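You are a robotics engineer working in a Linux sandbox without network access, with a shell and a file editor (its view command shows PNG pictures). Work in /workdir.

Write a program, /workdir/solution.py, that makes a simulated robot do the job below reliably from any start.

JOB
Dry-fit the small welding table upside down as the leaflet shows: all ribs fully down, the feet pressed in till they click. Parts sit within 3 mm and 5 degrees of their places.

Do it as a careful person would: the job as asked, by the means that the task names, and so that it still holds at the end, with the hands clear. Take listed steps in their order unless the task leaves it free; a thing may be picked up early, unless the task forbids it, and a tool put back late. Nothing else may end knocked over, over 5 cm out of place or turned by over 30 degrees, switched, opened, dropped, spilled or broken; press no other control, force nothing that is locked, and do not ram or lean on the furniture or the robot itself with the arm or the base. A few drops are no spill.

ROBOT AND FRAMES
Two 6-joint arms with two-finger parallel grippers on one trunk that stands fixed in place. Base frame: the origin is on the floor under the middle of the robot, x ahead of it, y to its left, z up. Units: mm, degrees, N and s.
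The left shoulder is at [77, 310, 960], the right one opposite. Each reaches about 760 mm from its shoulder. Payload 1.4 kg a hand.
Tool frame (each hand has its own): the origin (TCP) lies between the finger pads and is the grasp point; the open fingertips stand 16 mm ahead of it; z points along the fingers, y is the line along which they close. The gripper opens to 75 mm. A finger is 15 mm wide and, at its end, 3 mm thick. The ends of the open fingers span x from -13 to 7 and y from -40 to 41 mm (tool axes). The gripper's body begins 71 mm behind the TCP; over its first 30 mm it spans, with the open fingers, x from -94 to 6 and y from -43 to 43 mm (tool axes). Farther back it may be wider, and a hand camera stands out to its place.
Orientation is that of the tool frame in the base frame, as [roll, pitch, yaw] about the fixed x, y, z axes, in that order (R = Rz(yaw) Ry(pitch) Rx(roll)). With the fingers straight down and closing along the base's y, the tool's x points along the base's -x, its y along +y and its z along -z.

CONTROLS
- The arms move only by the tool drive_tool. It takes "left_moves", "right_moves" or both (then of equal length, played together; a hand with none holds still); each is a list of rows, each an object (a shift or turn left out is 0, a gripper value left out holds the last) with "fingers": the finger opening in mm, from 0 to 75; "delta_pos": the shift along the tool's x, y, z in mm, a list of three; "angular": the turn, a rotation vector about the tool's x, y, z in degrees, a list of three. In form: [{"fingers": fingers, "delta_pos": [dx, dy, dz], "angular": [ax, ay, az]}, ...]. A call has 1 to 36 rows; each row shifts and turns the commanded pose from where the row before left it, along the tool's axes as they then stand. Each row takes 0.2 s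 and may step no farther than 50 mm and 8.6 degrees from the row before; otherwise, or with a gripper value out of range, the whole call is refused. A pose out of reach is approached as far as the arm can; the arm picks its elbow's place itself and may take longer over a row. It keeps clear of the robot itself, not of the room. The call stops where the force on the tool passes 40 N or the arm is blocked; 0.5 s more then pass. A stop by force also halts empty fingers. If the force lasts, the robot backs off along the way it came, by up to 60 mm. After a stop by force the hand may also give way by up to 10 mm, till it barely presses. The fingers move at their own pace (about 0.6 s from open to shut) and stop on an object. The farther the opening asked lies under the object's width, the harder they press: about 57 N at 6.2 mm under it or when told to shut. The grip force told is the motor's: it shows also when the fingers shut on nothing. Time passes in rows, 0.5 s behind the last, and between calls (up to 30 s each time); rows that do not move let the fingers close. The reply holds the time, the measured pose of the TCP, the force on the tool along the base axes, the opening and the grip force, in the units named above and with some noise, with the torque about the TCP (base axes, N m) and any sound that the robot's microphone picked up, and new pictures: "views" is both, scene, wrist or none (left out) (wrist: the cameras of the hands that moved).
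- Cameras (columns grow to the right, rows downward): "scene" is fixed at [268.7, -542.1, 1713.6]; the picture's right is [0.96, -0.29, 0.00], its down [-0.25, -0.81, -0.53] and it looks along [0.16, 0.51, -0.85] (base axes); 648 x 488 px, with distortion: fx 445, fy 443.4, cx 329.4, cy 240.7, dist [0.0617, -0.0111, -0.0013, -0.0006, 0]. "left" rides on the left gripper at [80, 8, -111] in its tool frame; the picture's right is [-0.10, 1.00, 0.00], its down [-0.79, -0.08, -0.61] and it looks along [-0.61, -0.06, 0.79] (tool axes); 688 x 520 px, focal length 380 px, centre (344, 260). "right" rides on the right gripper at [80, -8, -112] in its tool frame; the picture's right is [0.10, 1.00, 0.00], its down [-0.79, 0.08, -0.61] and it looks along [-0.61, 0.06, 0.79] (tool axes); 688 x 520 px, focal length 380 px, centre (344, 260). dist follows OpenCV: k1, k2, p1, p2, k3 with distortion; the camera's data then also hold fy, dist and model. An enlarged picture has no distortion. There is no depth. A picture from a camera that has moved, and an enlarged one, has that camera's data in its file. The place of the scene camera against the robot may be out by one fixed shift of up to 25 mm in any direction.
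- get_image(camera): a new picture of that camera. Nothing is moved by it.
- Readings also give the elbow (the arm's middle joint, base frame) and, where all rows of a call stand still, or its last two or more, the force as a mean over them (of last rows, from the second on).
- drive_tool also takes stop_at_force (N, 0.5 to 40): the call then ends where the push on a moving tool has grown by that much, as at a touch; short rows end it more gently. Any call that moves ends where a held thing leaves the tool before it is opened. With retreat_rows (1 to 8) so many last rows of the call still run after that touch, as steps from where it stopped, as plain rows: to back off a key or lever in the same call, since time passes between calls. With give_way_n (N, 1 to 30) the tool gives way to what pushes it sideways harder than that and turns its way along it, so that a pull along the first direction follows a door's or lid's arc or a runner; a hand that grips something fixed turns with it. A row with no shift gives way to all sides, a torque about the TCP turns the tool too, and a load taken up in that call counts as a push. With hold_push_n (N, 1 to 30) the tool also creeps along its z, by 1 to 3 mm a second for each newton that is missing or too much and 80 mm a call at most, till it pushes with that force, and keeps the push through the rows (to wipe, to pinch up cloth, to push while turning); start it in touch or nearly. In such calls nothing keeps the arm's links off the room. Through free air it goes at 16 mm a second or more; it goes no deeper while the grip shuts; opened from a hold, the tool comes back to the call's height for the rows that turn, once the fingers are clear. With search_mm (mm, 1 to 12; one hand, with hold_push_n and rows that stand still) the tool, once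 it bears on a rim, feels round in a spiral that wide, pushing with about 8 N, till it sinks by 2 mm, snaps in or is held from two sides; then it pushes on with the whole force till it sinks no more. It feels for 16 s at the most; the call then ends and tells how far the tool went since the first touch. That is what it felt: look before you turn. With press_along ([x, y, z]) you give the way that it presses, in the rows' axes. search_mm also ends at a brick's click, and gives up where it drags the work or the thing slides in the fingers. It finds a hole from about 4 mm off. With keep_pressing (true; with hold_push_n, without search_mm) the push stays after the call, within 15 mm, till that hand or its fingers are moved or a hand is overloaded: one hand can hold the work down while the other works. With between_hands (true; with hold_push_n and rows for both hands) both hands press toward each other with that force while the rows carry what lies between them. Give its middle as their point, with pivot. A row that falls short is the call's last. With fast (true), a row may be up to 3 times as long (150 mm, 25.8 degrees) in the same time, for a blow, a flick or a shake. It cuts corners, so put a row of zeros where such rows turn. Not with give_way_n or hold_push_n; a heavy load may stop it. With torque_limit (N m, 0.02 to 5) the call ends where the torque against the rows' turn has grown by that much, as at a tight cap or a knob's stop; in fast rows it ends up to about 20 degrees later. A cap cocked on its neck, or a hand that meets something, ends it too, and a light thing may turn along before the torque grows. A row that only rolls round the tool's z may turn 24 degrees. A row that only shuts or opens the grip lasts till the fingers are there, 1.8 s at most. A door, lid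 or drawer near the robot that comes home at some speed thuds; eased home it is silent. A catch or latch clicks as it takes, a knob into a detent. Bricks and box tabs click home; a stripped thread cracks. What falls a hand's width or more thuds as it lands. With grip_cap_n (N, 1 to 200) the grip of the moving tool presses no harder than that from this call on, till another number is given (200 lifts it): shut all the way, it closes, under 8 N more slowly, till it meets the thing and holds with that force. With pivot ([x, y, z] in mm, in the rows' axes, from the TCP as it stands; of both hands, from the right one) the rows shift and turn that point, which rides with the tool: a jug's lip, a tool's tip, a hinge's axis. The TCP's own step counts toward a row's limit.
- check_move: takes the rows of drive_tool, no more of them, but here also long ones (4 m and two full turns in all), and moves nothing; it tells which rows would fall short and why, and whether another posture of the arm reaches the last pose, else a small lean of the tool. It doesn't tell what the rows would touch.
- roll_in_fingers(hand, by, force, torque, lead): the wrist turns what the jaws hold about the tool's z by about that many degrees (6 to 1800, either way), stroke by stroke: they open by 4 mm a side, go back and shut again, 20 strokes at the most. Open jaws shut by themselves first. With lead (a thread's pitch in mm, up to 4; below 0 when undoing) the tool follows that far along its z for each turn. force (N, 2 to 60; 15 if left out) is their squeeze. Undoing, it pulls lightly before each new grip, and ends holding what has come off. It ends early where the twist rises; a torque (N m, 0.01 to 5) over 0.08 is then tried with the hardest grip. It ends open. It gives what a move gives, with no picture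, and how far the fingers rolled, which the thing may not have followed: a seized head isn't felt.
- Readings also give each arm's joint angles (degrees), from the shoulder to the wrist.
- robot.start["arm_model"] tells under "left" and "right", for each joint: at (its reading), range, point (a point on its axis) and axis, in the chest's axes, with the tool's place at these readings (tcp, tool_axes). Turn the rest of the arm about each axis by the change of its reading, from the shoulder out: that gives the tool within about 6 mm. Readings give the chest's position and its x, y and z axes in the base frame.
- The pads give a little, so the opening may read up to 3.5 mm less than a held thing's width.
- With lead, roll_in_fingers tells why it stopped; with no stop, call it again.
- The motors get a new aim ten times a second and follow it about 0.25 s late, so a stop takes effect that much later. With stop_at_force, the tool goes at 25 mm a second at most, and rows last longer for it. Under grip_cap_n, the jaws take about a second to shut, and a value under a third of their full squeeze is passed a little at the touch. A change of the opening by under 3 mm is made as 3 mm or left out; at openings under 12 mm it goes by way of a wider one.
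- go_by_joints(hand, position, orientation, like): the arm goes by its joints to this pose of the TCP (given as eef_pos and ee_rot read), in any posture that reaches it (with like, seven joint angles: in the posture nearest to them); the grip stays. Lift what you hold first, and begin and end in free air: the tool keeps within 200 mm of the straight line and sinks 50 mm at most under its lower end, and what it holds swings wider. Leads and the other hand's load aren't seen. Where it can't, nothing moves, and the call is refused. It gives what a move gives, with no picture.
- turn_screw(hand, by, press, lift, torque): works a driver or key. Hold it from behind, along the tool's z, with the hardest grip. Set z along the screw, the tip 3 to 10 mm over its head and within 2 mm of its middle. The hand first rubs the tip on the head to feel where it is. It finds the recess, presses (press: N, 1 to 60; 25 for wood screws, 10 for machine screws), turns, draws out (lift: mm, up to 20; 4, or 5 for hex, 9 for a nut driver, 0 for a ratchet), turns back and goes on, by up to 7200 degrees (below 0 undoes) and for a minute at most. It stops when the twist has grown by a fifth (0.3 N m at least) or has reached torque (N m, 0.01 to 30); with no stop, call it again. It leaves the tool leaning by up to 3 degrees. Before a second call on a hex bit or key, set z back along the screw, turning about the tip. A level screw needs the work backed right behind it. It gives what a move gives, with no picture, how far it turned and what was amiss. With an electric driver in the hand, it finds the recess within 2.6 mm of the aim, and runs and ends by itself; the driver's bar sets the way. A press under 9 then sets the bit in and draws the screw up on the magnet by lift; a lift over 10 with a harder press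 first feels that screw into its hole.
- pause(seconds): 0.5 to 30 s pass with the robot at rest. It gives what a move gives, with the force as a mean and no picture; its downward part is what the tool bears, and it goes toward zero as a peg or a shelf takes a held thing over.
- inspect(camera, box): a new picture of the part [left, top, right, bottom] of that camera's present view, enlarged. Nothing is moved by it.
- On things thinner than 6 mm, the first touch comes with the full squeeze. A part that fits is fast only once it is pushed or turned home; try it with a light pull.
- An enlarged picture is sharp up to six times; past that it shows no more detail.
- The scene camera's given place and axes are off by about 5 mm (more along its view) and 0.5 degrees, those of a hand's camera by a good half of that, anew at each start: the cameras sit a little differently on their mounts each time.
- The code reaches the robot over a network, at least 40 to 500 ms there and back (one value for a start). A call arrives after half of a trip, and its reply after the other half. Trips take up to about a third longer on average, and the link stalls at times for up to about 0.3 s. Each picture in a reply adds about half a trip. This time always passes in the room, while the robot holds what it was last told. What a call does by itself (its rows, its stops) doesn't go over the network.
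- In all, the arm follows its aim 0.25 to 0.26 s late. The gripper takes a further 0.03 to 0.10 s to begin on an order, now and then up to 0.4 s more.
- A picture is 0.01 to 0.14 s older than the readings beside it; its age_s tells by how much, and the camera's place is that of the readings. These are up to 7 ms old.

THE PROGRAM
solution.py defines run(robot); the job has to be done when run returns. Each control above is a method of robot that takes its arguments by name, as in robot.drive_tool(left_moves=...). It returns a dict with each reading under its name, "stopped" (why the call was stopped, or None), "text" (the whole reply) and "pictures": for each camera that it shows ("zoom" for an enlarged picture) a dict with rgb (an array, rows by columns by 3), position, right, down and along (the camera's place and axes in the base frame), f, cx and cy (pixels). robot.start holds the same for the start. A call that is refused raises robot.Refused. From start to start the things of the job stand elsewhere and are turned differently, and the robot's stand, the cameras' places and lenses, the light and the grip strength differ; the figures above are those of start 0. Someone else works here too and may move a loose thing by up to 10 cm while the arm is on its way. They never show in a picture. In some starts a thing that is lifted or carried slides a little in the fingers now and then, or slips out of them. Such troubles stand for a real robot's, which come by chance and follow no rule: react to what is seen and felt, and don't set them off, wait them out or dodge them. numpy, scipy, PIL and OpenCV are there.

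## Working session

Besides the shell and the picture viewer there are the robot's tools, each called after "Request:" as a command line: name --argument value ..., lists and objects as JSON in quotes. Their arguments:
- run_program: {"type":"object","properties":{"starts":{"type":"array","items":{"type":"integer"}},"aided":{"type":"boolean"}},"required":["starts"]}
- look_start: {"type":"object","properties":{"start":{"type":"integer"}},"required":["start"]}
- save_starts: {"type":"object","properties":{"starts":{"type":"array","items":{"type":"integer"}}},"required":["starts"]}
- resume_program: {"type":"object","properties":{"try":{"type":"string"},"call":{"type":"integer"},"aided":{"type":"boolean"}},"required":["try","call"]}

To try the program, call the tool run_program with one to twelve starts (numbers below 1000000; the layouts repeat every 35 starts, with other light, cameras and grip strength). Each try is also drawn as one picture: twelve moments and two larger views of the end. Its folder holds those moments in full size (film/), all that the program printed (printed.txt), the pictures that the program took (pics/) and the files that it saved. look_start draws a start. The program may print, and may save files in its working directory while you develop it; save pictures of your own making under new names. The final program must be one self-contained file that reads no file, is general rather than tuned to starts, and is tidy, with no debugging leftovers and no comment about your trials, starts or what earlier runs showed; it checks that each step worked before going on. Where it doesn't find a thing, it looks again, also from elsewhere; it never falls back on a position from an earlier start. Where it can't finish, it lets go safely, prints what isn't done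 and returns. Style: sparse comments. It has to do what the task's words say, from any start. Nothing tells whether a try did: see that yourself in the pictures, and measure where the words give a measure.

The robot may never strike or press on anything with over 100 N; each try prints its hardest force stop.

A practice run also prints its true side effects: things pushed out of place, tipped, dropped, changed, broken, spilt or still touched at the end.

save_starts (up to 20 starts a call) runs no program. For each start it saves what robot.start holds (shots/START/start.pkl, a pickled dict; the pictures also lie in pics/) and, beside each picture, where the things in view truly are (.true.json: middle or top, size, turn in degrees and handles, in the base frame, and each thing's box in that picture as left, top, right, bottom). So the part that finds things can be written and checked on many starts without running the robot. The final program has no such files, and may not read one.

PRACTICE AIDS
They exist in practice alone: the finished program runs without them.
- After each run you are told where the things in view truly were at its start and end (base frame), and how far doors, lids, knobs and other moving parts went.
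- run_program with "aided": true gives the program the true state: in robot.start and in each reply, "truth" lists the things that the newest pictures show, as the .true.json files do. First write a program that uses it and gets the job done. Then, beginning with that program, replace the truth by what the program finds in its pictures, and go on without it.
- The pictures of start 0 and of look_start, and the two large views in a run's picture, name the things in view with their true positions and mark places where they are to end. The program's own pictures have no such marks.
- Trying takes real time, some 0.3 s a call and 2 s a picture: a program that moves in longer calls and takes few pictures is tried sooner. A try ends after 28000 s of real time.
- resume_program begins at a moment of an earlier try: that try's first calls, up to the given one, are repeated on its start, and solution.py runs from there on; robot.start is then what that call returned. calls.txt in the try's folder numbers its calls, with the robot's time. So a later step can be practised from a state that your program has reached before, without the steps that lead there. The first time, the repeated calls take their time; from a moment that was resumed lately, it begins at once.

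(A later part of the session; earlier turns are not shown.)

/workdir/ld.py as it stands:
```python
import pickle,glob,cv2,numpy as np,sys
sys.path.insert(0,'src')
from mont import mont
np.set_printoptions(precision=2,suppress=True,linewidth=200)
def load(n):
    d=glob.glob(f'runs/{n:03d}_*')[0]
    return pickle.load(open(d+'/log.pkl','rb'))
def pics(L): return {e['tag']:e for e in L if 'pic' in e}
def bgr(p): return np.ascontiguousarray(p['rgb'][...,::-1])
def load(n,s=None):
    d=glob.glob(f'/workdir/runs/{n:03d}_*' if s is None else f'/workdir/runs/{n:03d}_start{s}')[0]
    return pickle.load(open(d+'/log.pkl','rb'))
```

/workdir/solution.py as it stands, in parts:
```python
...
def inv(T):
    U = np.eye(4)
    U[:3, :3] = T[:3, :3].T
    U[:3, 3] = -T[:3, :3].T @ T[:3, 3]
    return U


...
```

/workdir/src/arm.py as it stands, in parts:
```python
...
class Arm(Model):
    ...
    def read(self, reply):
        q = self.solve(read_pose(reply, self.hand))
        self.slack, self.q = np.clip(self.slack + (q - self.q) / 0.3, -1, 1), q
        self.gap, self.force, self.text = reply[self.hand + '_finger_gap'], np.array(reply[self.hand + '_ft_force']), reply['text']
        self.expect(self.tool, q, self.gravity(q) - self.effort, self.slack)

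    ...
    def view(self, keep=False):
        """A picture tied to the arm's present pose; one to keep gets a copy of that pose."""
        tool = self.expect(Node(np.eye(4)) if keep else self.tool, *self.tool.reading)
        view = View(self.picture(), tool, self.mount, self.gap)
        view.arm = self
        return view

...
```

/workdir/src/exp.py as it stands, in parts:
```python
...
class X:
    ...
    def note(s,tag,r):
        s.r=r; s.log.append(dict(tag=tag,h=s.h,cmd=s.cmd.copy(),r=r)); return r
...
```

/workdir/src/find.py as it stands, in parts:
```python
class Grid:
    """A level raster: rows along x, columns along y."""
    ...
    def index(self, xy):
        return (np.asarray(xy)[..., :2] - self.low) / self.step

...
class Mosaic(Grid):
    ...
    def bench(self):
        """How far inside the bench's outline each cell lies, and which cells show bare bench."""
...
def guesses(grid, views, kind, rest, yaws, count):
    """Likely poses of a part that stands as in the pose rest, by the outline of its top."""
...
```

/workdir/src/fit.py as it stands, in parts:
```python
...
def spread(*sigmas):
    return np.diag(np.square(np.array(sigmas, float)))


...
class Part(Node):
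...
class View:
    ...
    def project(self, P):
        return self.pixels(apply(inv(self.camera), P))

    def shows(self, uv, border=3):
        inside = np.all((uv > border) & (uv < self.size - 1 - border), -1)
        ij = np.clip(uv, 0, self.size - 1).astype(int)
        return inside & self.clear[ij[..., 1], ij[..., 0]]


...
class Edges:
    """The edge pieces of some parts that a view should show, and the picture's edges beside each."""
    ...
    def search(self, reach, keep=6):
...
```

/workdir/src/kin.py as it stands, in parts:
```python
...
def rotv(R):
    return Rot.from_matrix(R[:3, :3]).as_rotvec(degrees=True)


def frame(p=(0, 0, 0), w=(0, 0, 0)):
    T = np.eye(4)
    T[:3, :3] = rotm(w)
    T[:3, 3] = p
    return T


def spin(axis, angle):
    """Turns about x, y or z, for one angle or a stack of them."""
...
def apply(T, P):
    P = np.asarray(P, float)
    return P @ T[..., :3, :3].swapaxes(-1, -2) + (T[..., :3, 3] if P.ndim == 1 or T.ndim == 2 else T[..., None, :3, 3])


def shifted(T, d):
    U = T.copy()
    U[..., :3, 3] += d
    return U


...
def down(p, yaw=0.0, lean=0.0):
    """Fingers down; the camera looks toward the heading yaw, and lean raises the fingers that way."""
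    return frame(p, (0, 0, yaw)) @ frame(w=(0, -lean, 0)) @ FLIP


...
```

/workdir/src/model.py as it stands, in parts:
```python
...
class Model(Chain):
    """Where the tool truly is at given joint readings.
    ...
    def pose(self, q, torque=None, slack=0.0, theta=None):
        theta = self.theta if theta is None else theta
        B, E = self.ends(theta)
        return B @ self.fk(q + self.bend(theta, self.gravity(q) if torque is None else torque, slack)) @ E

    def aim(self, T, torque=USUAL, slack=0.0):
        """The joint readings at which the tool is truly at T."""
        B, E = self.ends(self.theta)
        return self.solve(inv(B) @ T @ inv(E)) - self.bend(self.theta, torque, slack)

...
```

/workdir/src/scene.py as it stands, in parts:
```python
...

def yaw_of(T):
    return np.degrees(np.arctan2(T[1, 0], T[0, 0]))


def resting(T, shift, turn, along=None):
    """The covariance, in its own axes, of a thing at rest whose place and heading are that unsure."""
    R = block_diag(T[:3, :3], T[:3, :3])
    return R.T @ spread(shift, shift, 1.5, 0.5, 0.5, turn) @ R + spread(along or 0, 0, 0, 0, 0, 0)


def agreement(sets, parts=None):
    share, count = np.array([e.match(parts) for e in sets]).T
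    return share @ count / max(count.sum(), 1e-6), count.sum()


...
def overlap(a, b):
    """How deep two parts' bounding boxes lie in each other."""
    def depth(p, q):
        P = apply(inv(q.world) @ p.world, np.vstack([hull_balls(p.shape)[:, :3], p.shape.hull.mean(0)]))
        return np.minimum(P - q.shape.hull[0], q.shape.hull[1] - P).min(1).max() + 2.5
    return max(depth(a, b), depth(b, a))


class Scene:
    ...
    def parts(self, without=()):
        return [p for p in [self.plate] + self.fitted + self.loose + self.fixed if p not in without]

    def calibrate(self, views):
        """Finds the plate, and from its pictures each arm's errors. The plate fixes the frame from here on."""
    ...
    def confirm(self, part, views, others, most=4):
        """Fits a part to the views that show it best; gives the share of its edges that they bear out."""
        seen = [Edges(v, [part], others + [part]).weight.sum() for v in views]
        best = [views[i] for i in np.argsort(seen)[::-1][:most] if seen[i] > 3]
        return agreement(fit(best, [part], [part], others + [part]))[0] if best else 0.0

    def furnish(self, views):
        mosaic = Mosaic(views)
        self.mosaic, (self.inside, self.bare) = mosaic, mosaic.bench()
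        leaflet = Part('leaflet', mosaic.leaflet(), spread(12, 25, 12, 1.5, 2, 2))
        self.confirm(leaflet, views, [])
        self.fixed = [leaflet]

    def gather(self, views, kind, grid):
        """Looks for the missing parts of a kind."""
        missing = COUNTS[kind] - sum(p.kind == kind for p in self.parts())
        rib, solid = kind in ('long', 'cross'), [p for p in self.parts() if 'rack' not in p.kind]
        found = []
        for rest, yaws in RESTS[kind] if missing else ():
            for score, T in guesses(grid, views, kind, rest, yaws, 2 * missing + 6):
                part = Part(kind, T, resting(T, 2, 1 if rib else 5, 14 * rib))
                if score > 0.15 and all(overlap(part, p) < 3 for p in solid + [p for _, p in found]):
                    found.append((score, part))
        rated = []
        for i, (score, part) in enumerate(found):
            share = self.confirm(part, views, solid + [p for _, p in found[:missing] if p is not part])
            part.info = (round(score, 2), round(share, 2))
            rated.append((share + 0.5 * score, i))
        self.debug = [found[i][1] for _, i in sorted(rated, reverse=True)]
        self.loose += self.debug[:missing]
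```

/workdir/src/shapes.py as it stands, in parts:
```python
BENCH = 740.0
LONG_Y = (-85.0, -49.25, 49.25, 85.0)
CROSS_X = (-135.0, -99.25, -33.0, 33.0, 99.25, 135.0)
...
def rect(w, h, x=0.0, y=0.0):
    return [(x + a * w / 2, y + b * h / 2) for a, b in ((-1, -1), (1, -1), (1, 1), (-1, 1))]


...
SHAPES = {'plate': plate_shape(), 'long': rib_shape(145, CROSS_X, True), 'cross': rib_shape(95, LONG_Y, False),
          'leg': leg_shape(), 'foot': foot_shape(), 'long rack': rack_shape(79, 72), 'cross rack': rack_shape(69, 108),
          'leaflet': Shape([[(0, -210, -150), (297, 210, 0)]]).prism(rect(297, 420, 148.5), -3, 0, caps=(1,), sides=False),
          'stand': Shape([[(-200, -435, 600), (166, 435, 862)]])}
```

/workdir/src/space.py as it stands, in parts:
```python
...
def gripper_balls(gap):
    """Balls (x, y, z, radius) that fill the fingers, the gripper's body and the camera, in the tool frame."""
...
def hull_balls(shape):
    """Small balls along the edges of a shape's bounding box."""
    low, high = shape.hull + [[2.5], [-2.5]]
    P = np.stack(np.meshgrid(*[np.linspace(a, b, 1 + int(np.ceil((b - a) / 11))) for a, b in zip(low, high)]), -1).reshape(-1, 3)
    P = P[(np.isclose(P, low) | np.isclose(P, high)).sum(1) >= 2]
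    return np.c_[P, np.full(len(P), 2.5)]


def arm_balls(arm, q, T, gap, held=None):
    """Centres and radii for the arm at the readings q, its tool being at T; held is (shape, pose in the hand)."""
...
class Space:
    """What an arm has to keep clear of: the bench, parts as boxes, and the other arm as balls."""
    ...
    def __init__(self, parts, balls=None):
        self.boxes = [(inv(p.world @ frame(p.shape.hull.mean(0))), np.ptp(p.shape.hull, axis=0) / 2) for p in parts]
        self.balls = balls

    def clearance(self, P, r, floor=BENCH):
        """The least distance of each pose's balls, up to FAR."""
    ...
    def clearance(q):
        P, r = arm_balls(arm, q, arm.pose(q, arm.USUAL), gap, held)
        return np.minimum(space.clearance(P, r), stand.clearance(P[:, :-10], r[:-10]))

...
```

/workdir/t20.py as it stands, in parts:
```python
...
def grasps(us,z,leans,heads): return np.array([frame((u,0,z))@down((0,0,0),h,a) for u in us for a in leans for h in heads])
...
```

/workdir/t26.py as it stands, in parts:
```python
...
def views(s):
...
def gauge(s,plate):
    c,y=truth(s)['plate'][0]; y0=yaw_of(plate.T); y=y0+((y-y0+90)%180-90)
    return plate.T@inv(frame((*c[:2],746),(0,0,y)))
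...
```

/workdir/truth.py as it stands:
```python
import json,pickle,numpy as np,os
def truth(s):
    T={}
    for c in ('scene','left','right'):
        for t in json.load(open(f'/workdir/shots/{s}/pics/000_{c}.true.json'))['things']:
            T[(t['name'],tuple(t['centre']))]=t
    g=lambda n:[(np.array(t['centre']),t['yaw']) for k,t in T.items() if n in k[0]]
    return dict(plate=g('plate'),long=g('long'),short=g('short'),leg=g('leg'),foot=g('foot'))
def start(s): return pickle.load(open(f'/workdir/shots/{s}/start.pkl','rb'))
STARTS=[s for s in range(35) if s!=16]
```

```bash
cd /workdir; cat > t27.py <<'EOF'
from t26 import *
out=[]
for s in [int(a) for a in sys.argv[2:]]:
    A,V=views(s); S=Scene(); ok=S.calibrate(V); S.furnish(V); G=gauge(s,S.plate); tr=truth(s); grid=Grid((130,-700),(898,700),2.0)
    for kind,key in (('long','long'),('cross','short'),('leg','leg'),('foot','foot')):
        S.gather(V,kind,grid); C=apply(G,[c for c,_ in tr[key]]); n=COUNTS[kind]
        S.loose=[p for p in S.loose if p.kind!=kind]; D=sorted(S.debug,key=lambda p:-p.info[0]); S.loose+=D[:n]
        for i,p in enumerate(D):
            scr=S.parts([p])+[p]
            sets=[Edges(v,[p],scr) for v in V]; sets=sorted(sets,key=lambda e:-e.weight.sum())[:4]
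            f=[]
            for e in sets: e.search(6,4)
            w=np.concatenate([e.weight for e in sets]); pk=np.concatenate([e.peak for e in sets]); st=np.concatenate([e.strength for e in sets])
            for th in (.2,.5,.75):
                h=lambda o:w@((np.abs(pk-o)<1.2)&(st>th)).any(1)/max(w.sum(),1e-6)
                f+=[h(0),np.mean([h(o) for o in(-4.5,-3,3,4.5)])]
            top=[]
            for e in sets:
                uv=e.view.project(p.T[:3,3])
                if e.view.shows(uv[None])[0]: top.append(e.view.log[int(uv[1]),int(uv[0])].mean()-np.median(e.view.log))
            out.append((s,kind,i<n,np.linalg.norm(C[:,:2]-p.T[:2,3],axis=1).min(),p.info[0],*f,np.median(top) if top else 0,S.mosaic.at(S.inside,p.T[:3,3]),w.sum(),*p.T[:2,3]))
pickle.dump(out,open(sys.argv[1],'wb'))
EOF
(python t27.py o1.pkl 0 1 2 3 4 5 6 7 8 9 10 11 12 13 14 15 17  & python t27.py o2.pkl 18 19 20 21 22 23 24 25 26 27 28 29 30 31 32 33 34; wait); cat > t28.py <<'EOF'
import pickle,numpy as np
np.set_printoptions(precision=2,suppress=True,linewidth=200)
R=pickle.load(open('o1.pkl','rb'))+pickle.load(open('o2.pkl','rb'))
for kind in ('long','cross','leg','foot'):
    for lab in (True,False):
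        X=np.array([r[4:14] for r in R if r[1]==kind and (r[2] if kind=='foot' else r[3]<8)==lab])
        X=np.c_[X[:,0],X[:,1]-X[:,2],X[:,3]-X[:,4],X[:,5]-X[:,6],X[:,1],X[:,3],X[:,7:]]
        print(kind,lab,len(X)); print(np.percentile(X,(0,3,50) if lab else (50,97,100),axis=0))
EOF
python t28.py
```

```text
long True 136
[[  0.44   0.2    0.25   0.23   0.59   0.58   0.22 132.   385.77]
 [  0.47   0.39   0.45   0.45   0.73   0.72   0.28 148.   413.24]
 [  0.55   0.54   0.61   0.61   0.9    0.89   0.44 224.   516.25]]
long False 11
[[  0.38   0.26   0.29   0.29   0.6    0.48   0.46 244.   423.76]
 [  0.42   0.33   0.36   0.36   0.64   0.49   0.5  265.6  462.58]
 [  0.42   0.33   0.36   0.37   0.65   0.49   0.5  268.   471.91]]
cross True 204
[[  0.55   0.32   0.37   0.34   0.66   0.64   0.02 200.   243.8 ]
 [  0.56   0.42   0.46   0.46   0.76   0.74   0.33 208.36 247.89]
 [  0.66   0.58   0.64   0.65   0.9    0.89   0.46 280.   300.13]]
cross False 60
[[  0.34   0.12   0.12   0.12   0.48   0.35   0.17 226.   221.19]
 [  0.43   0.52   0.57   0.61   0.81   0.77   0.54 293.84 386.56]
 [  0.45   0.58   0.63   0.64   0.82   0.79   0.59 352.   392.53]]
leg True 136
[[  0.2    0.32   0.39   0.34   0.7    0.65  -1.26  32.   127.28]
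 [  0.31   0.37   0.43   0.4    0.72   0.69  -0.94  44.2  137.83]
 [  0.41   0.58   0.64   0.65   0.88   0.87  -0.32 190.   209.52]]
leg False 254
[[  0.2    0.1    0.08   0.07   0.38   0.22  -0.09   8.   120.81]
 [  0.26   0.23   0.22   0.23   0.6    0.43   0.31 281.64 232.53]
 [  0.33   0.34   0.31   0.31   0.65   0.53   0.81 372.   278.98]]
foot True 136
[[  0.37   0.19   0.22   0.33   0.63   0.63  -1.11  20.     9.86]
 [  0.41   0.24   0.3    0.37   0.69   0.68  -0.82  40.2   16.95]
 [  0.5    0.46   0.54   0.7    0.87   0.87  -0.58 108.    29.73]]
foot False 252
[[  0.23   0.19   0.17   0.11   0.61   0.47  -0.33 217.18  15.1 ]
 [  0.32   0.5    0.52   0.58   0.88   0.85   0.44 360.74  24.28]
 [  0.34   0.67   0.79   0.81   0.98   0.97   0.64 368.    31.64]]
```

```bash
cd /workdir; python - <<'EOF'
s=open('src/scene.py').read()
a=s.index("    def gather(")
s=s[:a]+'''    def gather(self, views, kind, grid):
        """Looks for the missing parts of a kind; tells whether all are now known."""
        way, solid = KINDS[kind], [p for p in self.parts() if 'rack' not in p.kind]
        missing = way.count - sum(p.kind == kind for p in solid)
        found, rated = [], []
        for rest, yaws in way.rests if missing else ():
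            for score, T in guesses(grid, views, kind, rest, yaws, 2 * missing + 6):
                part = Part(kind, T, way.doubt(T, 2))
                if score > way.least and all(overlap(part, p) < 3 for p in solid + [p for _, p in found]):
                    found.append((score, part))
        for score, part in found:
            share = self.confirm(part, views, solid + [p for _, p in found[:missing] if p is not part])
            if share > 0.55:
                rated.append((score * min(share, 0.72) ** 2, part))
        self.loose += [part for _, part in sorted(rated, key=lambda r: -r[0])[:missing]]
        return len(rated) >= missing

    def add_racks(self):
        for kind in ('long', 'cross'):
            ribs = np.array([p.T for p in self.loose if p.kind == kind])
            yaw = np.median([yaw_of(T) for T in ribs])
            self.fixed.append(Part(kind + ' rack', frame((*ribs[:, :2, 3].mean(0), BENCH), (0, 0, yaw))))
'''
a=s.index("COUNTS"); b=s.index("def yaw_of")
s=s[:a]+s[b:]
a=s.index("def resting"); b=s.index("def agreement")
s=s[:a]+s[b:]
open('src/scene.py','w').write(s)
EOF
cat > src/plan.py <<'EOF'


APPROACH = 45.0


class Kind:
    """How the parts of one kind are found, gripped and placed. A part's origin is in the middle of its top."""

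    def __init__(self, name, places, weight, opening, lift, hover, least, racked=0):
        self.name, self.places, self.count, self.shape = name, places, len(places), SHAPES[name]
        self.weight, self.opening, self.lift, self.hover, self.least = weight, opening, lift, hover, least
        self.rib, self.width, self.height = bool(racked), 2 * self.shape.hull[1, 1], -self.shape.hull[0, 2]
        self.turns = spin(2, np.arange(0, 360, 180 if self.rib else 90))
        self.standing = frame((0, 0, BENCH + self.height))
        self.rests = [(frame((0, 0, BENCH + racked)), np.arange(-60, 60, 1.5))] if self.rib else [(self.standing, range(0, 90, 10))]
        offsets = {'long': (0, -14, 14, -52, 52), 'cross': (0, -14, 14, -28, 28)}.get(name, (0,))
        leans = {'leg': (-10, 5, 20, 30, 40, 50, 60, 75), 'foot': (-15, 0, 12, 24, 35, 45)}.get(name, (-15, 0, 10, 20, 30, 40))
        self.grasps = np.array([self.grasp(u, lean) for u in offsets for lean in leans])
        self.awkward = np.array([(u / 22) ** 2 + ((lean - 8) / 22) ** 2 for u in offsets for lean in leans])

    def grasp(self, along, lean):
        T = down((0, 0, 0), 0, lean)
        if self.name == 'foot':
            tip = apply(T, (1.5, 0, 11))[0], apply(T, [(-5, 0, 16), (8, 0, 16)])[:, 2].min()
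            return shifted(T, (-tip[0], 0, -8.5 - tip[1]))
        return shifted(T, (along, 0, -13 if self.rib else -16) - apply(T, (0, 0, 5)))

    def doubt(self, T, shift):
        """The covariance, in its own axes, of a part at rest whose place is that unsure."""
        R = block_diag(T[:3, :3], T[:3, :3])
        return R.T @ spread(shift, shift, 1.5, 0.6, 0.6, shift * (0.5 if self.rib else 2.5)) @ R + spread(7 * shift * self.rib, 0, 0, 0, 0, 0)


CORNERS = [(a * 117.1, b * 67.1) for a in (-1, 1) for b in (-1, 1)]
KINDS = {k.name: k for k in (
    Kind('long', [frame((0, y, 44)) for y in LONG_Y], 4.7, 22, 36, 14, 0.35, 57),
    Kind('cross', [frame((x, 0, 44), (0, 0, 90)) for x in CROSS_X], 3.1, 22, 36, 52, 0.45, 52),
    Kind('leg', [frame((*c, 120)) for c in CORNERS], 2.1, 50, 20, 52, 0.17),
    Kind('foot', [frame((*c, 130)) for c in CORNERS], 0.2, 50, 20, 24, 0.3))}
STEPS = [('long', (0, 1, 2, 3)), ('cross', (2, 3)), ('cross', (0, 1, 4, 5)), ('leg', (0, 1, 2, 3)), ('foot', (0, 1, 2, 3))]


def stages(T, lift):
    return np.array([T, T @ frame((0, 0, -APPROACH)), shifted(T, (0, 0, lift))])


def reach_cost(arm, S):
    q = arm.aim(S)
    room = arm.room(q).min(0)
    return q, np.where(room > 3, 60 / np.maximum(room, 3) ** 1.3, np.inf)


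def usable(arms, way, poses, space, lift):
    """The cost of each arm's grasps on a part at each of these poses, and the part's best turn for it."""
    S = stages(poses[:, None, None] @ way.turns[:, None] @ way.grasps, lift)
    costs = []
    for arm in arms:
        q, cost = reach_cost(arm, S)
        for i in np.array_split(np.argwhere(np.isfinite(cost)), 1 + cost.size // 1500):
            i = tuple(i.T)
            clear = np.min([space.clearance(*arm_balls(arm, q[k][i], S[k][i], way.opening)) for k in range(3)], 0)
            cost[i] += np.where(clear > 2.5, 25 / np.maximum(clear, 2.5) ** 1.5, np.inf)
        costs.append(cost + way.awkward)
    costs = np.stack(costs, 1)
    return costs.min(2), costs.argmin(2)


class Hop:
    """One arm takes a part, turned into the pose source, with one grasp to the pose target."""

    def __init__(self, cost, arm, part, source, grasp, target, final):
        self.cost, self.arm, self.part, self.source, self.grasp, self.target, self.final = cost, arm, part, source, grasp, target, final


def stations(scene, way, without):
    """Places on the bare bench where a part can stand clear of everything."""
    xy = Grid((210, -420), (640, 460), 40 if way.rib else 32).xy.reshape(-1, 2)
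    poses = np.array([frame((*p, 0), (0, 0, yaw)) for p in xy for yaw in range(0, 360 // len(way.turns), 30)]) @ way.standing
    P = apply(poses, hull_balls(way.shape)[::3, :3])
    free = Space(scene.parts(without)).clearance(P, np.full(P.shape[1], 2.5), 0) > 22
    return poses[free & (scene.mosaic.at(scene.inside, P) > 22).all(1) & scene.mosaic.at(scene.bare, P).all(1)]


def next_hop(scene, arms, parts, goal):
    """The first hop of the cheapest way for one of these parts to its goal, if need be over stations on the bench."""
    way = KINDS[parts[0].kind]
    relay = 40 if way.rib else 14
    space = Space(scene.parts())
    ahead, turn = (x[0] for x in usable(arms, way, goal[None], space, way.hover))
    targets, final = goal @ way.turns[turn], np.ones(ahead.shape, bool)
    picks = [usable(arms, way, p.T[None], Space(scene.parts([p])), way.lift) for p in parts]
    begin = np.array([cost[0] for cost, _ in picks])
    if relay < (begin + ahead).min() - begin.min() - ahead.min() or not np.isfinite(begin + ahead).any():
        poses = stations(scene, way, [])
        there, turn = usable(arms, way, poses, space, way.lift)
        for _ in range(2 if len(poses) else 0):
            through = there + (there + ahead).min((1, 2))[:, None, None] + relay
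            best = through.argmin(0)
            better = through.min(0) < ahead
            via = poses[best] @ way.turns[np.take_along_axis(turn, best[None], 0)[0]]
            ahead, targets, final = np.minimum(through.min(0), ahead), np.where(better[..., None, None], via, targets), final & ~better
    total = begin + ahead
    p, a, g = np.unravel_index(total.argmin(), total.shape)
    if np.isfinite(total[p, a, g]):
        return Hop(total[p, a, g], arms[a], parts[p], parts[p].T @ way.turns[picks[p][1][0, a, g]], way.grasps[g], targets[a, g], final[a, g])
EOF
cat > t29.py <<'EOF'
from t26 import *
import copy
os.makedirs('sc',exist_ok=True)
for s in [int(a) for a in sys.argv[1:]] or STARTS:
    A,V=views(s); S=Scene(); ok=S.calibrate(V); S.furnish(V); grid=Grid((130,-700),(898,700),2.0)
    oks=[S.gather(V,kind,grid) for kind in KINDS]; S.add_racks(); G=gauge(s,S.plate); tr=truth(s); out=''
    for kind,key in (('long','long'),('cross','short'),('leg','leg'),('foot','foot')):
        C=apply(G,[c for c,_ in tr[key]]); P=np.array([p.T[:2,3] for p in S.loose if p.kind==kind]); out+=' %.0f'%cdist(C[:,:2],P).min(1).max()
    print(s,ok,all(oks),out,flush=True)
    pickle.dump((S.plate.T,[(p.kind,p.T) for p in S.loose],[(p.kind,p.T) for p in S.fixed],S.inside,S.bare,[(a.theta,a.P) for a in A]),open(f'sc/{s}.pkl','wb'))
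EOF
(python t29.py 0 1 2 3 4 5 6 7 8 9 10 11 12 13 14 15 17 > o1.txt & python t29.py 18 19 20 21 22 23 24 25 26 27 28 29 30 31 32 33 34 > o2.txt; wait); cat o1.txt o2.txt | paste - - -
```

```text
0 True True  1 4 3 4	1 True True  2 3 2 1	2 True True  3 3 3 4
3 True True  1 2 1 1	4 True True  2 3 4 2	5 True True  2 3 3 2
6 True True  2 2 4 2	7 True True  2 1 3 0	8 True True  2 2 3 3
9 True True  1 3 2 2	10 True True  5 4 3 4	11 True True  4 3 6 2
12 True True  4 2 5 2	13 True True  1 4 4 4	14 True True  1 4 2 4
15 True True  1 1 1 1	17 True True  1 1 2 3	18 True True  3 3 3 2
19 True True  1 2 2 1	20 True True  3 5 3 3	21 True True  2 5 1 3
22 True True  2 4 3 3	23 True True  1 3 2 3	24 True True  1 3 2 1
25 True True  1 2 2 2	26 True True  3 4 5 2	27 True True  1 4 2 1
28 True True  1 2 4 3	29 True True  3 4 3 2	30 True True  3 2 3 1
31 True True  1 3 2 1	32 True True  4 3 4 3	33 True True  5 3 6 2
34 True True  3 2 5 2		
```

```bash
cd /workdir; python - <<'EOF'
s=open('src/plan.py').read()
s=s.replace("""        self.turns = spin(2,""","""        self.relay = 40 if self.rib else 14
        self.turns = spin(2,""").replace("    relay = 40 if way.rib else 14\n","").replace("if relay <","if way.relay <").replace("None] + relay","None] + way.relay")
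s+='''

def work_cost(scene, arms, poses):
    """How hard the whole job is to reach with the plate at each of these poses."""
    total, built = 0, [Part('plate', np.eye(4))]
    for name, slots in STEPS:
        way = KINDS[name]
        picks = [usable(arms, way, p.T[None], Space([]), way.lift)[0][0] for p in scene.loose if p.kind == name]
        if not picks:
            continue
        begin = np.median([np.minimum(c, 500) - min(c.min(), 500) for c in picks], 0)
        begin = np.minimum(begin, way.relay) + way.awkward
        for i in slots:
            S = stages(way.places[i] @ way.turns[:, None] @ way.grasps, way.hover)
            balls = gripper_balls(way.opening)
            clear = Space(built).clearance(apply(S.reshape(-1, 4, 4), balls[:, :3]), balls[:, 3], -6).reshape(S.shape[:3]).min(0)
            turn, grasp = np.nonzero(clear > 3)
            T = poses[:, None] @ S[:, None, turn, grasp]
            total = total + np.minimum(np.min([reach_cost(arm, T)[1] + b[grasp] for arm, b in zip(arms, begin)], (0, 2)), 300)
        built += [Part(name, way.places[i]) for i in slots]
    return total


def between(A, B, shares):
    w = rotv(inv(A) @ B)
    return np.array([shifted(A @ frame(w=w * k), (B[:3, 3] - A[:3, 3]) * k) for k in shares])


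def web_grasps():
    """Grips on the plate with a fingertip in each of two holes, and the opening at which the tips enter."""
    webs = [((x, 0), yaw, 47) for x in (-66, 0, 66) for yaw in (0, 180)]
    webs += [((x, y), yaw, 63) for x in (-33, 33) for y in (-25, 25) for yaw in (90, 270)]
    return [(frame((*xy, 0), (0, 0, yaw)) @ tips_down(lean, 5), gap) for xy, yaw, gap in webs for lean in (5, 15, 25, 33)]


def in_the_way(scene, target):
    """The things that the plate would come near on its way to a pose."""
    balls = hull_balls(SHAPES['plate'])
    P = apply(between(scene.plate.T, target, np.linspace(0, 1, 7)), balls[:, :3])
    near = [Space([p]).clearance(P, balls[:, 3], 0) for p in scene.loose + scene.fixed]
    return [p for p, c in zip(scene.loose + scene.fixed, near) if c.min() < min(c[0] - 1, 12)]


def plan_slide(scene, arms):
    """Where to slide the plate so that all its places are in reach: (arm, grasp, opening, target), or None."""
    here = scene.plate.T
    moves = np.array([(x, y, a) for x in range(0, -201, -20) for y in range(-90, 91, 30) for a in range(-45, 46, 15)])
    poses = np.array([shifted(here @ frame(w=(0, 0, a)), (x, y, 0)) for x, y, a in moves])
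    on_bench = scene.mosaic.at(scene.inside, apply(poses, [(*p, 0) for p in rect(300, 200)])).min(1) > -25
    keep = on_bench & (poses[:, 0, 3] > 290) | ~moves.any(1)
    moves, poses = moves[keep], poses[keep]
    cost = work_cost(scene, arms, poses) + moves.any(1) * 25 + np.hypot(*moves.T[:2]) / 5 + np.abs(moves[:, 2]) / 2
    best, plan = cost[~moves.any(1)][0], None
    grasps, gaps = zip(*web_grasps())
    for i in np.argsort(cost):
        if cost[i] >= best:
            break
        blocking = in_the_way(scene, poses[i])
        if any(p.kind not in ('leg', 'foot') for p in blocking):
            continue
        S = stages(between(here, poses[i], np.linspace(0, 1, 4))[:, None] @ np.array(grasps), 20).reshape(12, -1, 4, 4)
        space = Space(scene.parts(blocking + [scene.plate]))
        for arm in arms:
            q, effort = reach_cost(arm, S)
            for g in np.argsort(effort)[:4]:
                total = cost[i] + 20 * len(blocking) + 3 * effort[g]
                if total < best and space.clearance(*arm_balls(arm, q[:, g], S[:, g], gaps[g]), 0).min() > 8:
                    best, plan = total, (arm, grasps[g], gaps[g], poses[i])
    note('slide', cost[~moves.any(1)][0], cost.min(), best)
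    return plan
'''
s=s.replace('''        T = down((0, 0, 0), 0, lean)
        if self.name == 'foot':
            tip = apply(T, (1.5, 0, 11))[0], apply(T, [(-5, 0, 16), (8, 0, 16)])[:, 2].min()
            return shifted(T, (-tip[0], 0, -8.5 - tip[1]))
''','''        if self.name == 'foot':
            return tips_down(lean, 8.5)
        T = down((0, 0, 0), 0, lean)
''').replace('''class Kind:''','''def tips_down(lean, depth):
    """The tool's pose with the fingers' ends at the origin and their lowest corner that deep."""
    T = down((0, 0, 0), 0, lean)
    return shifted(T, (-apply(T, (1, 0, 12))[0], 0, -depth - apply(T, [(-5, 0, 16), (8, 0, 16)])[:, 2].min()))


class Kind:''')
open('src/plan.py','w').write(s)
EOF
echo "def note(*a): NOTES.append(a)
NOTES=[]" >> dev.py
cat > t30.py <<'EOF'
from dev import *
def scene(s):
    pT,loose,fixed,inside,bare,th=pickle.load(open(f'sc/{s}.pkl','rb')); S=Scene(); S.plate=Part('plate',pT); S.loose=[Part(*x) for x in loose]; S.fixed=[Part(*x) for x in fixed]
    S.mosaic=Grid((100, -768), (1000, 768), 4.0); S.inside,S.bare=inside,bare; st=start(s); A=[]
    for h,(t,P) in zip(('left','right'),th): m=Model(st,h); m.hand=h; m.theta,m.P=t,P; A.append(m)
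    return S,A
if __name__=='__main__':
  for s in [int(a) for a in sys.argv[1:]] or STARTS:
    S,A=scene(s); t0=time.time(); plan=plan_slide(S,A); t1=time.time(); out=f'{s}: {np.round(NOTES[-1][1:])} '
    if plan:
        B=in_the_way(S,plan[3]); out+=f"{plan[0].hand[0]} {np.round(plan[3][:2,3]-S.plate.T[:2,3])} {rotv(inv(S.plate.T)@plan[3])[2]:.0f} {[p.kind for p in B]} "; S.plate.T=plan[3]
        for p in B: p.T=shifted(p.T,(0,0,0))
    for name,slots in STEPS:
        way=KINDS[name]; out+='| '
        for i in sorted(slots,key=lambda i:-(S.plate.T@way.places[i])[0,3]):
            while True:
                hop=next_hop(S,A,[p for p in S.loose if p.kind==name],S.plate.T@way.places[i])
                if hop is None: out+='XX '; break
                out+=hop.arm.hand[0]
                if hop.final: S.loose.remove(hop.part); S.fitted.append(Part(name,way.places[i],parent=S.plate)); out+='%.0f '%hop.cost; break
                hop.part.T=hop.target
    print(out,'%.0f+%.0fs'%(t1-t0,time.time()-t1),flush=True)
EOF
(timeout 560 python t30.py 0 1 2 3 4 5 6 7 8 9 10 11 12 13 14 15 17 > o1.txt & timeout 560 python t30.py 18 19 20 21 22 23 24 25 26 27 28 29 30 31 32 33 34 > o2.txt; wait); cat o1.txt o2.txt
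```

```text
0: [201.  87.  88.] r [-60.   0.] -30 [] | l3 l3 l3 l4 | XX XX | XX XX XX XX | l3 l9 l2 l2 | l8 r3 r3 r2  1+1s
1: [47. 47. 47.] | l8 l5 l3 l4 | XX XX | XX XX XX XX | r2 l4 r2 l2 | r3 r5 r2 r3  1+3s
2: [40. 40. 40.] | l3 l3 l6 l8 | r8 XX | XX XX XX XX | r6 r8 l2 l2 | r5 r3 r3 XX  1+5s
3: [89. 61. 71.] l [-20. -30.] 0 [] | l5 l4 l3 l3 | r6 r7 | rr9 r18 XX XX | l10 l3 l2 l2 | r3 r6 r3 r4  1+1s
4: [391.  97.  98.] r [-80.   0.] 0 [] | l6 l5 l3 l4 | r5 r6 | rr4 r11 r9 r11 | r7 l5 l9 l13 | r3 r5 r2 r5  1+1s
5: [621. 137. 138.] r [-120.  -30.] -45 [] | l3 l3 l3 l4 | XX XX | XX XX XX XX | l3 l9 l13 l21 | l7 r3 r3 r2  1+1s
6: [755.  87. 129.] r [-140.    0.] 0 ['leg', 'foot'] | l5 l4 l15 l5 | rr3 XX | XX XX XX XX | l2 l8 l2 XX | l6 r2 r3 r2  1+1s
7: [36. 36. 36.] | l5 l4 l3 l3 | XX XX | XX XX XX XX | r4 l2 l3 l9 | r3 l3 r2 r3  0+2s
8: [124.  62.  63.] r [-80.   0.] 0 [] | l4 l3 l3 l4 | r5 r5 | r10 r10 XX XX | r2 l2 l2 l2 | r3 r4 r3 r3  1+1s
9: [42. 42. 42.] | l6 l4 l3 l4 | XX XX | XX XX XX XX | r5 l2 l3 l2 | r3 l5 r2 r4  1+2s
10: [35. 35. 35.] | l2 l2 l5 l7 | r7 r8 | XX XX XX XX | l4 r3 l1 l2 | r7 r3 r3 r2  0+1s
11: [85. 65. 69.] l [-80.   0.] 0 [] | l6 l4 l3 l3 | XX XX | XX XX XX XX | l2 r10 l2 l3 | r3 r2 r3 r3  0+2s
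12: [446.  77.  89.] r [-40.   0.] 30 [] | l4 l3 l3 l3 | XX XX | XX XX XX XX | l9 l2 l6 l7 | r6 l3 r3 r8  1+2s
13: [503. 108. 150.] l [-60.   0.] 30 ['leg'] | l3 l3 l4 l4 | rl2 XX | XX XX XX XX | l5 l2 l10 l13 | l6 r3 rl2 r6  1+3s
14: [66. 66. 66.] | l10 l6 l3 l3 | rr2 XX | XX XX XX XX | l14 l2 l4 l2 | r4 l8 r2 r7  1+4s
15: [21. 21. 21.] | l3 l3 l3 l4 | r6 r6 | r11 r8 XX XX | l2 l7 l2 l2 | r3 r3 r2 r3  0+1s
17: [80. 71. 72.] l [-100.    0.] 0 [] | l4 l4 l3 l3 | r10 r11 | r10 r12 r14 XX | l2 l9 l2 l3 | r5 r2 r3 r3  1+1s
18: [391.  67.  68.] l [-100.    0.] 0 [] | l4 l3 l3 l3 | r7 r8 | XX XX XX XX | r5 l2 l2 l3 | r3 r4 r2 r5  1+1s
19: [393.  72.  92.] r [-100.   60.] 0 ['foot'] | l3 l3 l3 l4 | r7 r7 | r14 XX XX XX | l3 r4 l2 l5 | r4 r3 r2 XX  1+1s
20: [51. 51. 51.] | l23 l6 l3 l6 | r8 r8 | r7 r9 rl2 XX | r3 l3 l6 l3 | r3 r8 r3 r5  1+2s
21: [352.  65.  67.] r [-80.   0.] 0 [] | r4 l4 l3 l3 | r8 r9 | r15 XX XX XX | l9 l3 l2 l3 | r3 r4 r2 r2  0+1s
22: [204.  75.  76.] r [-80.  30.] -15 [] | l4 l3 l3 l6 | XX XX | XX XX XX XX | r3 l2 l2 l9 | r3 r4 r2 r2  0+2s
23: [356.  68.  69.] r [-80.  30.] 0 [] | l4 l3 l3 l3 | XX XX | XX XX XX XX | l7 l2 l2 l5 | r3 r6 r2 r3  0+2s
24: [60. 60. 60.] | r8 l8 l4 l4 | XX XX | XX XX XX XX | l3 lr2 l3 l6 | l4 r3 r3 r2  1+3s
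25: [29. 29. 29.] | l2 l3 l3 l3 | r7 r7 | rr4 rr3 XX XX | l2 l6 l1 l2 | l4 r3 r3 r3  0+1s
26: [34. 34. 34.] | l5 l4 l3 l6 | r6 r7 | r7 r11 XX XX | r2 l2 l4 l2 | r2 l3 r2 r3  1+1s
27: [52. 52. 52.] | r8 l7 l3 l3 | XX XX | XX XX XX XX | r13 l3 l2 l6 | r3 l3 r4 r3  1+2s
28: [742.  78. 103.] l [-40.   0.] 15 [] | l7 l5 l3 l5 | r7 rr3 | XX XX XX XX | r4 l2 l5 l6 | r5 l3 r2 r4  1+1s
29: [42. 42. 42.] | l7 l5 l3 l3 | XX XX | XX XX XX XX | l13 l2 l4 l2 | r3 l3 r2 r4  1+2s
30: [111.  70.  91.] r [0. 0.] 15 [] | l6 l4 l3 l3 | rr2 rl2 | XX XX XX XX | r3 l2 l5 l4 | r5 l3 r2 r4  1+2s
31: [340.  63.  78.] l [  0. -30.] -15 [] | l2 l3 l4 l4 | r18 XX | XX XX XX XX | l5 l9 l2 l2 | l5 r3 r3 r2  1+2s
32: [46. 46. 46.] | r8 l6 l3 l3 | r12 r13 | XX XX XX XX | l2 r13 l2 l5 | l3 r3 r3 r2  1+2s
33: [56. 56. 56.] | r6 r13 l3 l3 | XX XX | XX XX XX XX | r2 l2 l6 l2 | r3 r3 r2 r7  0+3s
34: [37. 37. 37.] | l7 l4 l3 l3 | r9 r9 | r10 XX XX XX | l13 l2 l4 l2 | r2 l5 r2 r4  1+2splan:98: RuntimeWarning: invalid value encountered in scalar subtract
plan:98: RuntimeWarning: invalid value encountered in scalar subtract
```

```bash
cd /workdir; cat > t31.py <<'EOF'
from t30 import *
S,A=scene(9); way=KINDS['cross']
for p in [p for p in S.loose if p.kind=='cross'][:2]:
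    print(p.T[:3,3],yaw_of(p.T)); print(usable(A,way,p.T[None],Space(S.parts([p])),way.lift)[0][0,1].reshape(5,6))
S.fitted=[Part('long',T,parent=S.plate) for T in KINDS['long'].places]
print(usable(A,way,(S.plate.T@way.places[2])[None],Space(S.parts()),way.hover)[0][0].reshape(2,5,6))
EOF
python t31.py
```

```text
[ 479.74 -384.92  791.39] 1.2256420319912344
[[inf inf inf inf inf inf]
 [inf inf inf inf inf inf]
 [inf inf inf inf inf inf]
 [inf inf inf inf inf inf]
 [inf inf inf inf inf inf]]
[ 478.66 -349.04  791.09] 1.37183012462803
[[inf inf inf inf inf inf]
 [inf inf inf inf inf inf]
 [inf inf inf inf inf inf]
 [inf inf inf inf inf inf]
 [inf inf inf inf inf inf]]
[[[ inf  inf 3.59 1.25 1.73 2.76]
  [ inf  inf 1.99 1.61 2.26 3.81]
  [ inf  inf  inf 1.8  2.16 3.16]
  [ inf  inf 3.61 4.53  inf  inf]
  [ inf  inf  inf 4.51 4.07 5.21]]

 [[ inf 1.7  0.86 0.97 1.58 2.77]
  [ inf 1.83 1.23 1.36 2.14 3.83]
  [ inf 3.16 1.49 1.39 1.99 3.15]
  [ inf 3.33 3.06 4.31  inf  inf]
  [ inf  inf 5.57 3.77 3.85 5.16]]]
```

```bash
cd /workdir; python - <<'EOF'
s=open('src/space.py').read()
s=s.replace("""        self.boxes = [(inv(p.world @ frame(p.shape.hull.mean(0))), np.ptp(p.shape.hull, axis=0) / 2) for p in parts]
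""","""        self.boxes = [(inv(p.world @ frame(box.mean(0))), np.ptp(box, axis=0) / 2)
                      for p in parts for box in (p.shape.boxes if 'rack' in p.kind else [p.shape.hull])]
""")
open('src/space.py','w').write(s)
s=open('src/plan.py').read()
s=s.replace("if way.relay < (begin + ahead).min() - begin.min() - ahead.min() or not np.isfinite(begin + ahead).any():","if (begin + ahead).min() > begin.min() + ahead.min() + way.relay:")
open('src/plan.py','w').write(s)
EOF
(timeout 560 python t30.py 0 1 2 3 4 5 6 7 8 9 10 11 12 13 14 15 17 > o1.txt & timeout 560 python t30.py 18 19 20 21 22 23 24 25 26 27 28 29 30 31 32 33 34 > o2.txt; wait); cat o1.txt o2.txt
```

```text
0: [201.  87.  88.] r [-60.   0.] -30 [] | l2 l2 l2 l2 | r2 r2 | r6 r4 r2 r2 | l3 l9 l2 l2 | l8 r3 r3 r2  0+0s
1: [47. 47. 47.] | l7 l4 l2 l2 | r2 r2 | r7 r3 r2 r2 | r2 l4 r2 l2 | r3 r5 r2 r3  1+1s
2: [40. 40. 40.] | l2 l2 l4 l6 | r2 r2 | r3 r2 r2 r1 | r6 r8 l2 l2 | r5 r3 r3 r3  1+1s
3: [89. 61. 71.] l [-20. -30.] 0 [] | l4 l2 l1 l1 | r2 r2 | r7 r3 r2 r2 | l10 l3 l2 l2 | r3 r6 r3 r4  1+1s
4: [391.  97.  98.] r [-80.   0.] 0 [] | r4 l3 l2 l2 | r2 r2 | r4 r2 r1 r1 | r7 l5 l9 l13 | r3 r5 r2 r5  1+1s
5: [621. 137. 138.] r [-120.  -30.] -45 [] | l2 l2 l2 l2 | r2 r2 | r5 r3 r2 r3 | l3 l9 l13 l21 | l7 r3 r3 r2  1+0s
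6: [755.  87. 129.] r [-140.    0.] 0 ['leg', 'foot'] | l4 l3 l15 l5 | r3 r2 | XX XX r2 r4 | l2 l8 l2 XX | r8 r2 r3 r3  1+1s
7: [36. 36. 36.] | l4 l2 l2 l2 | r2 r2 | r2 r2 r3 r4 | r4 l2 l3 l9 | r3 l3 r2 r3  0+1s
8: [124.  62.  63.] r [-80.   0.] 0 [] | l3 l2 l1 l3 | r2 r2 | r4 r2 r2 r2 | r2 l2 l2 l2 | r3 r4 r3 r3  1+1s
9: [42. 42. 42.] | l4 l2 l2 l1 | r2 r2 | r2 r2 r2 r4 | r5 l2 l3 l2 | r3 l5 r2 r4  1+1s
10: [35. 35. 35.] | l1 l2 l2 l16 | r2 r2 | r5 r3 r2 r2 | l4 r3 l1 l2 | r7 r3 r3 r2  0+1s
11: [85. 65. 69.] l [-80.   0.] 0 [] | l4 l2 l2 l2 | r2 r2 | r2 r2 r2 r3 | l2 r10 l2 l3 | r3 r2 r3 r3  0+1s
12: [446.  77.  89.] r [-40.   0.] 30 [] | l3 l2 l2 l2 | r2 r3 | r2 r2 r4 r4 | l9 l2 l6 l7 | r6 l3 r3 r8  1+0s
13: [503. 108. 150.] l [-60.   0.] 30 ['leg'] | l2 l2 l3 l2 | r4 r10 | r3 r4 rl3 rl3 | l5 l2 l10 l13 | l6 r3 rl2 r5  1+2s
14: [66. 66. 66.] | l9 l4 l2 l2 | r2 r3 | r2 r2 r5 r7 | l13 l2 l4 l2 | r4 l8 r2 r7  1+0s
15: [21. 21. 21.] | l1 l2 l2 l2 | r2 r1 | r2 r2 r1 r1 | l2 l7 l2 l2 | r3 r3 r2 r3  0+1s
17: [80. 71. 72.] l [-100.    0.] 0 [] | l3 l2 l2 l2 | r2 r2 | r2 r2 r2 r2 | l2 l9 l2 l3 | r5 r2 r3 r3  1+1s
18: [391.  67.  68.] l [-100.    0.] 0 [] | l3 l2 l1 l2 | r2 r2 | r3 r2 r2 r2 | r5 l2 l2 l3 | r3 r4 r2 r5  1+1s
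19: [393.  72.  92.] r [-100.   60.] 0 ['foot'] | l2 l2 l2 l3 | r2 r1 | r2 r2 r3 r2 | l3 r4 l2 l5 | r4 r3 r2 XX  1+1s
20: [51. 51. 51.] | l8 l5 l2 l2 | r2 r2 | r2 r2 r2 r4 | r3 l3 l6 l3 | r3 r8 r2 r5  1+1s
21: [352.  65.  67.] r [-80.   0.] 0 [] | r3 l2 l2 l1 | r2 r2 | r2 r2 r2 r2 | l9 l3 l2 l3 | r3 r4 r2 r2  0+1s
22: [204.  75.  76.] r [-80.  30.] -15 [] | l3 l2 l2 l6 | r2 r2 | r3 r2 r2 r2 | r3 l2 l2 l9 | r3 r4 r2 r2  0+1s
23: [356.  68.  69.] r [-80.  30.] 0 [] | l2 l2 l2 l1 | r2 r2 | r4 r3 r2 r3 | l7 l2 l2 l5 | r3 r6 r2 r3  0+1s
24: [60. 60. 60.] | r6 l6 l2 l3 | r2 r2 | r2 r2 r3 r4 | l3 lr2 l3 l6 | l4 r3 r3 r2  0+1s
25: [29. 29. 29.] | l1 l2 l2 l2 | r2 r2 | r4 r2 r2 r2 | l2 l6 l1 l2 | l4 r3 r3 r3  0+1s
26: [34. 34. 34.] | l4 l3 l2 l6 | r2 r2 | r2 r2 r2 r2 | r2 l2 l4 l2 | r2 l3 r2 r3  1+1s
27: [52. 52. 52.] | r6 l5 l2 l2 | r2 r2 | r2 r2 r3 r4 | r13 l3 l2 l6 | r3 l3 r4 r3  1+1s
28: [742.  78. 103.] l [-40.   0.] 15 [] | l6 l4 l2 l5 | r2 r3 | r2 r2 r5 rll2 | r4 l2 l5 l6 | r5 l3 r2 r4  1+1s
29: [42. 42. 42.] | l6 l4 l2 l2 | r2 r2 | r2 r2 r4 r5 | l13 l2 l4 l2 | r3 l3 r2 r4  1+1s
30: [111.  70.  91.] r [0. 0.] 15 [] | l5 l3 l2 l2 | r2 r3 | r2 r2 r4 rl2 | r3 l2 l5 l4 | r5 l3 r2 r4  1+1s
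31: [340.  63.  78.] l [  0. -30.] -15 [] | l2 l2 l2 l3 | r2 r2 | r8 r4 r2 r2 | l5 l9 l2 l2 | l5 r3 r3 r2  1+1s
32: [46. 46. 46.] | r6 l4 l2 l3 | r2 r2 | r2 r2 r2 r3 | l2 r13 l2 l5 | l3 r3 r3 r2  1+1s
33: [56. 56. 56.] | r4 r12 l2 l2 | r2 r2 | r2 r2 r2 r2 | r2 l2 l6 l2 | r3 r3 r2 r7  0+1s
34: [37. 37. 37.] | l5 l3 l2 l2 | r2 r2 | r2 r2 r2 r3 | l13 l2 l4 l2 | r2 l5 r2 r4  1+1s
```

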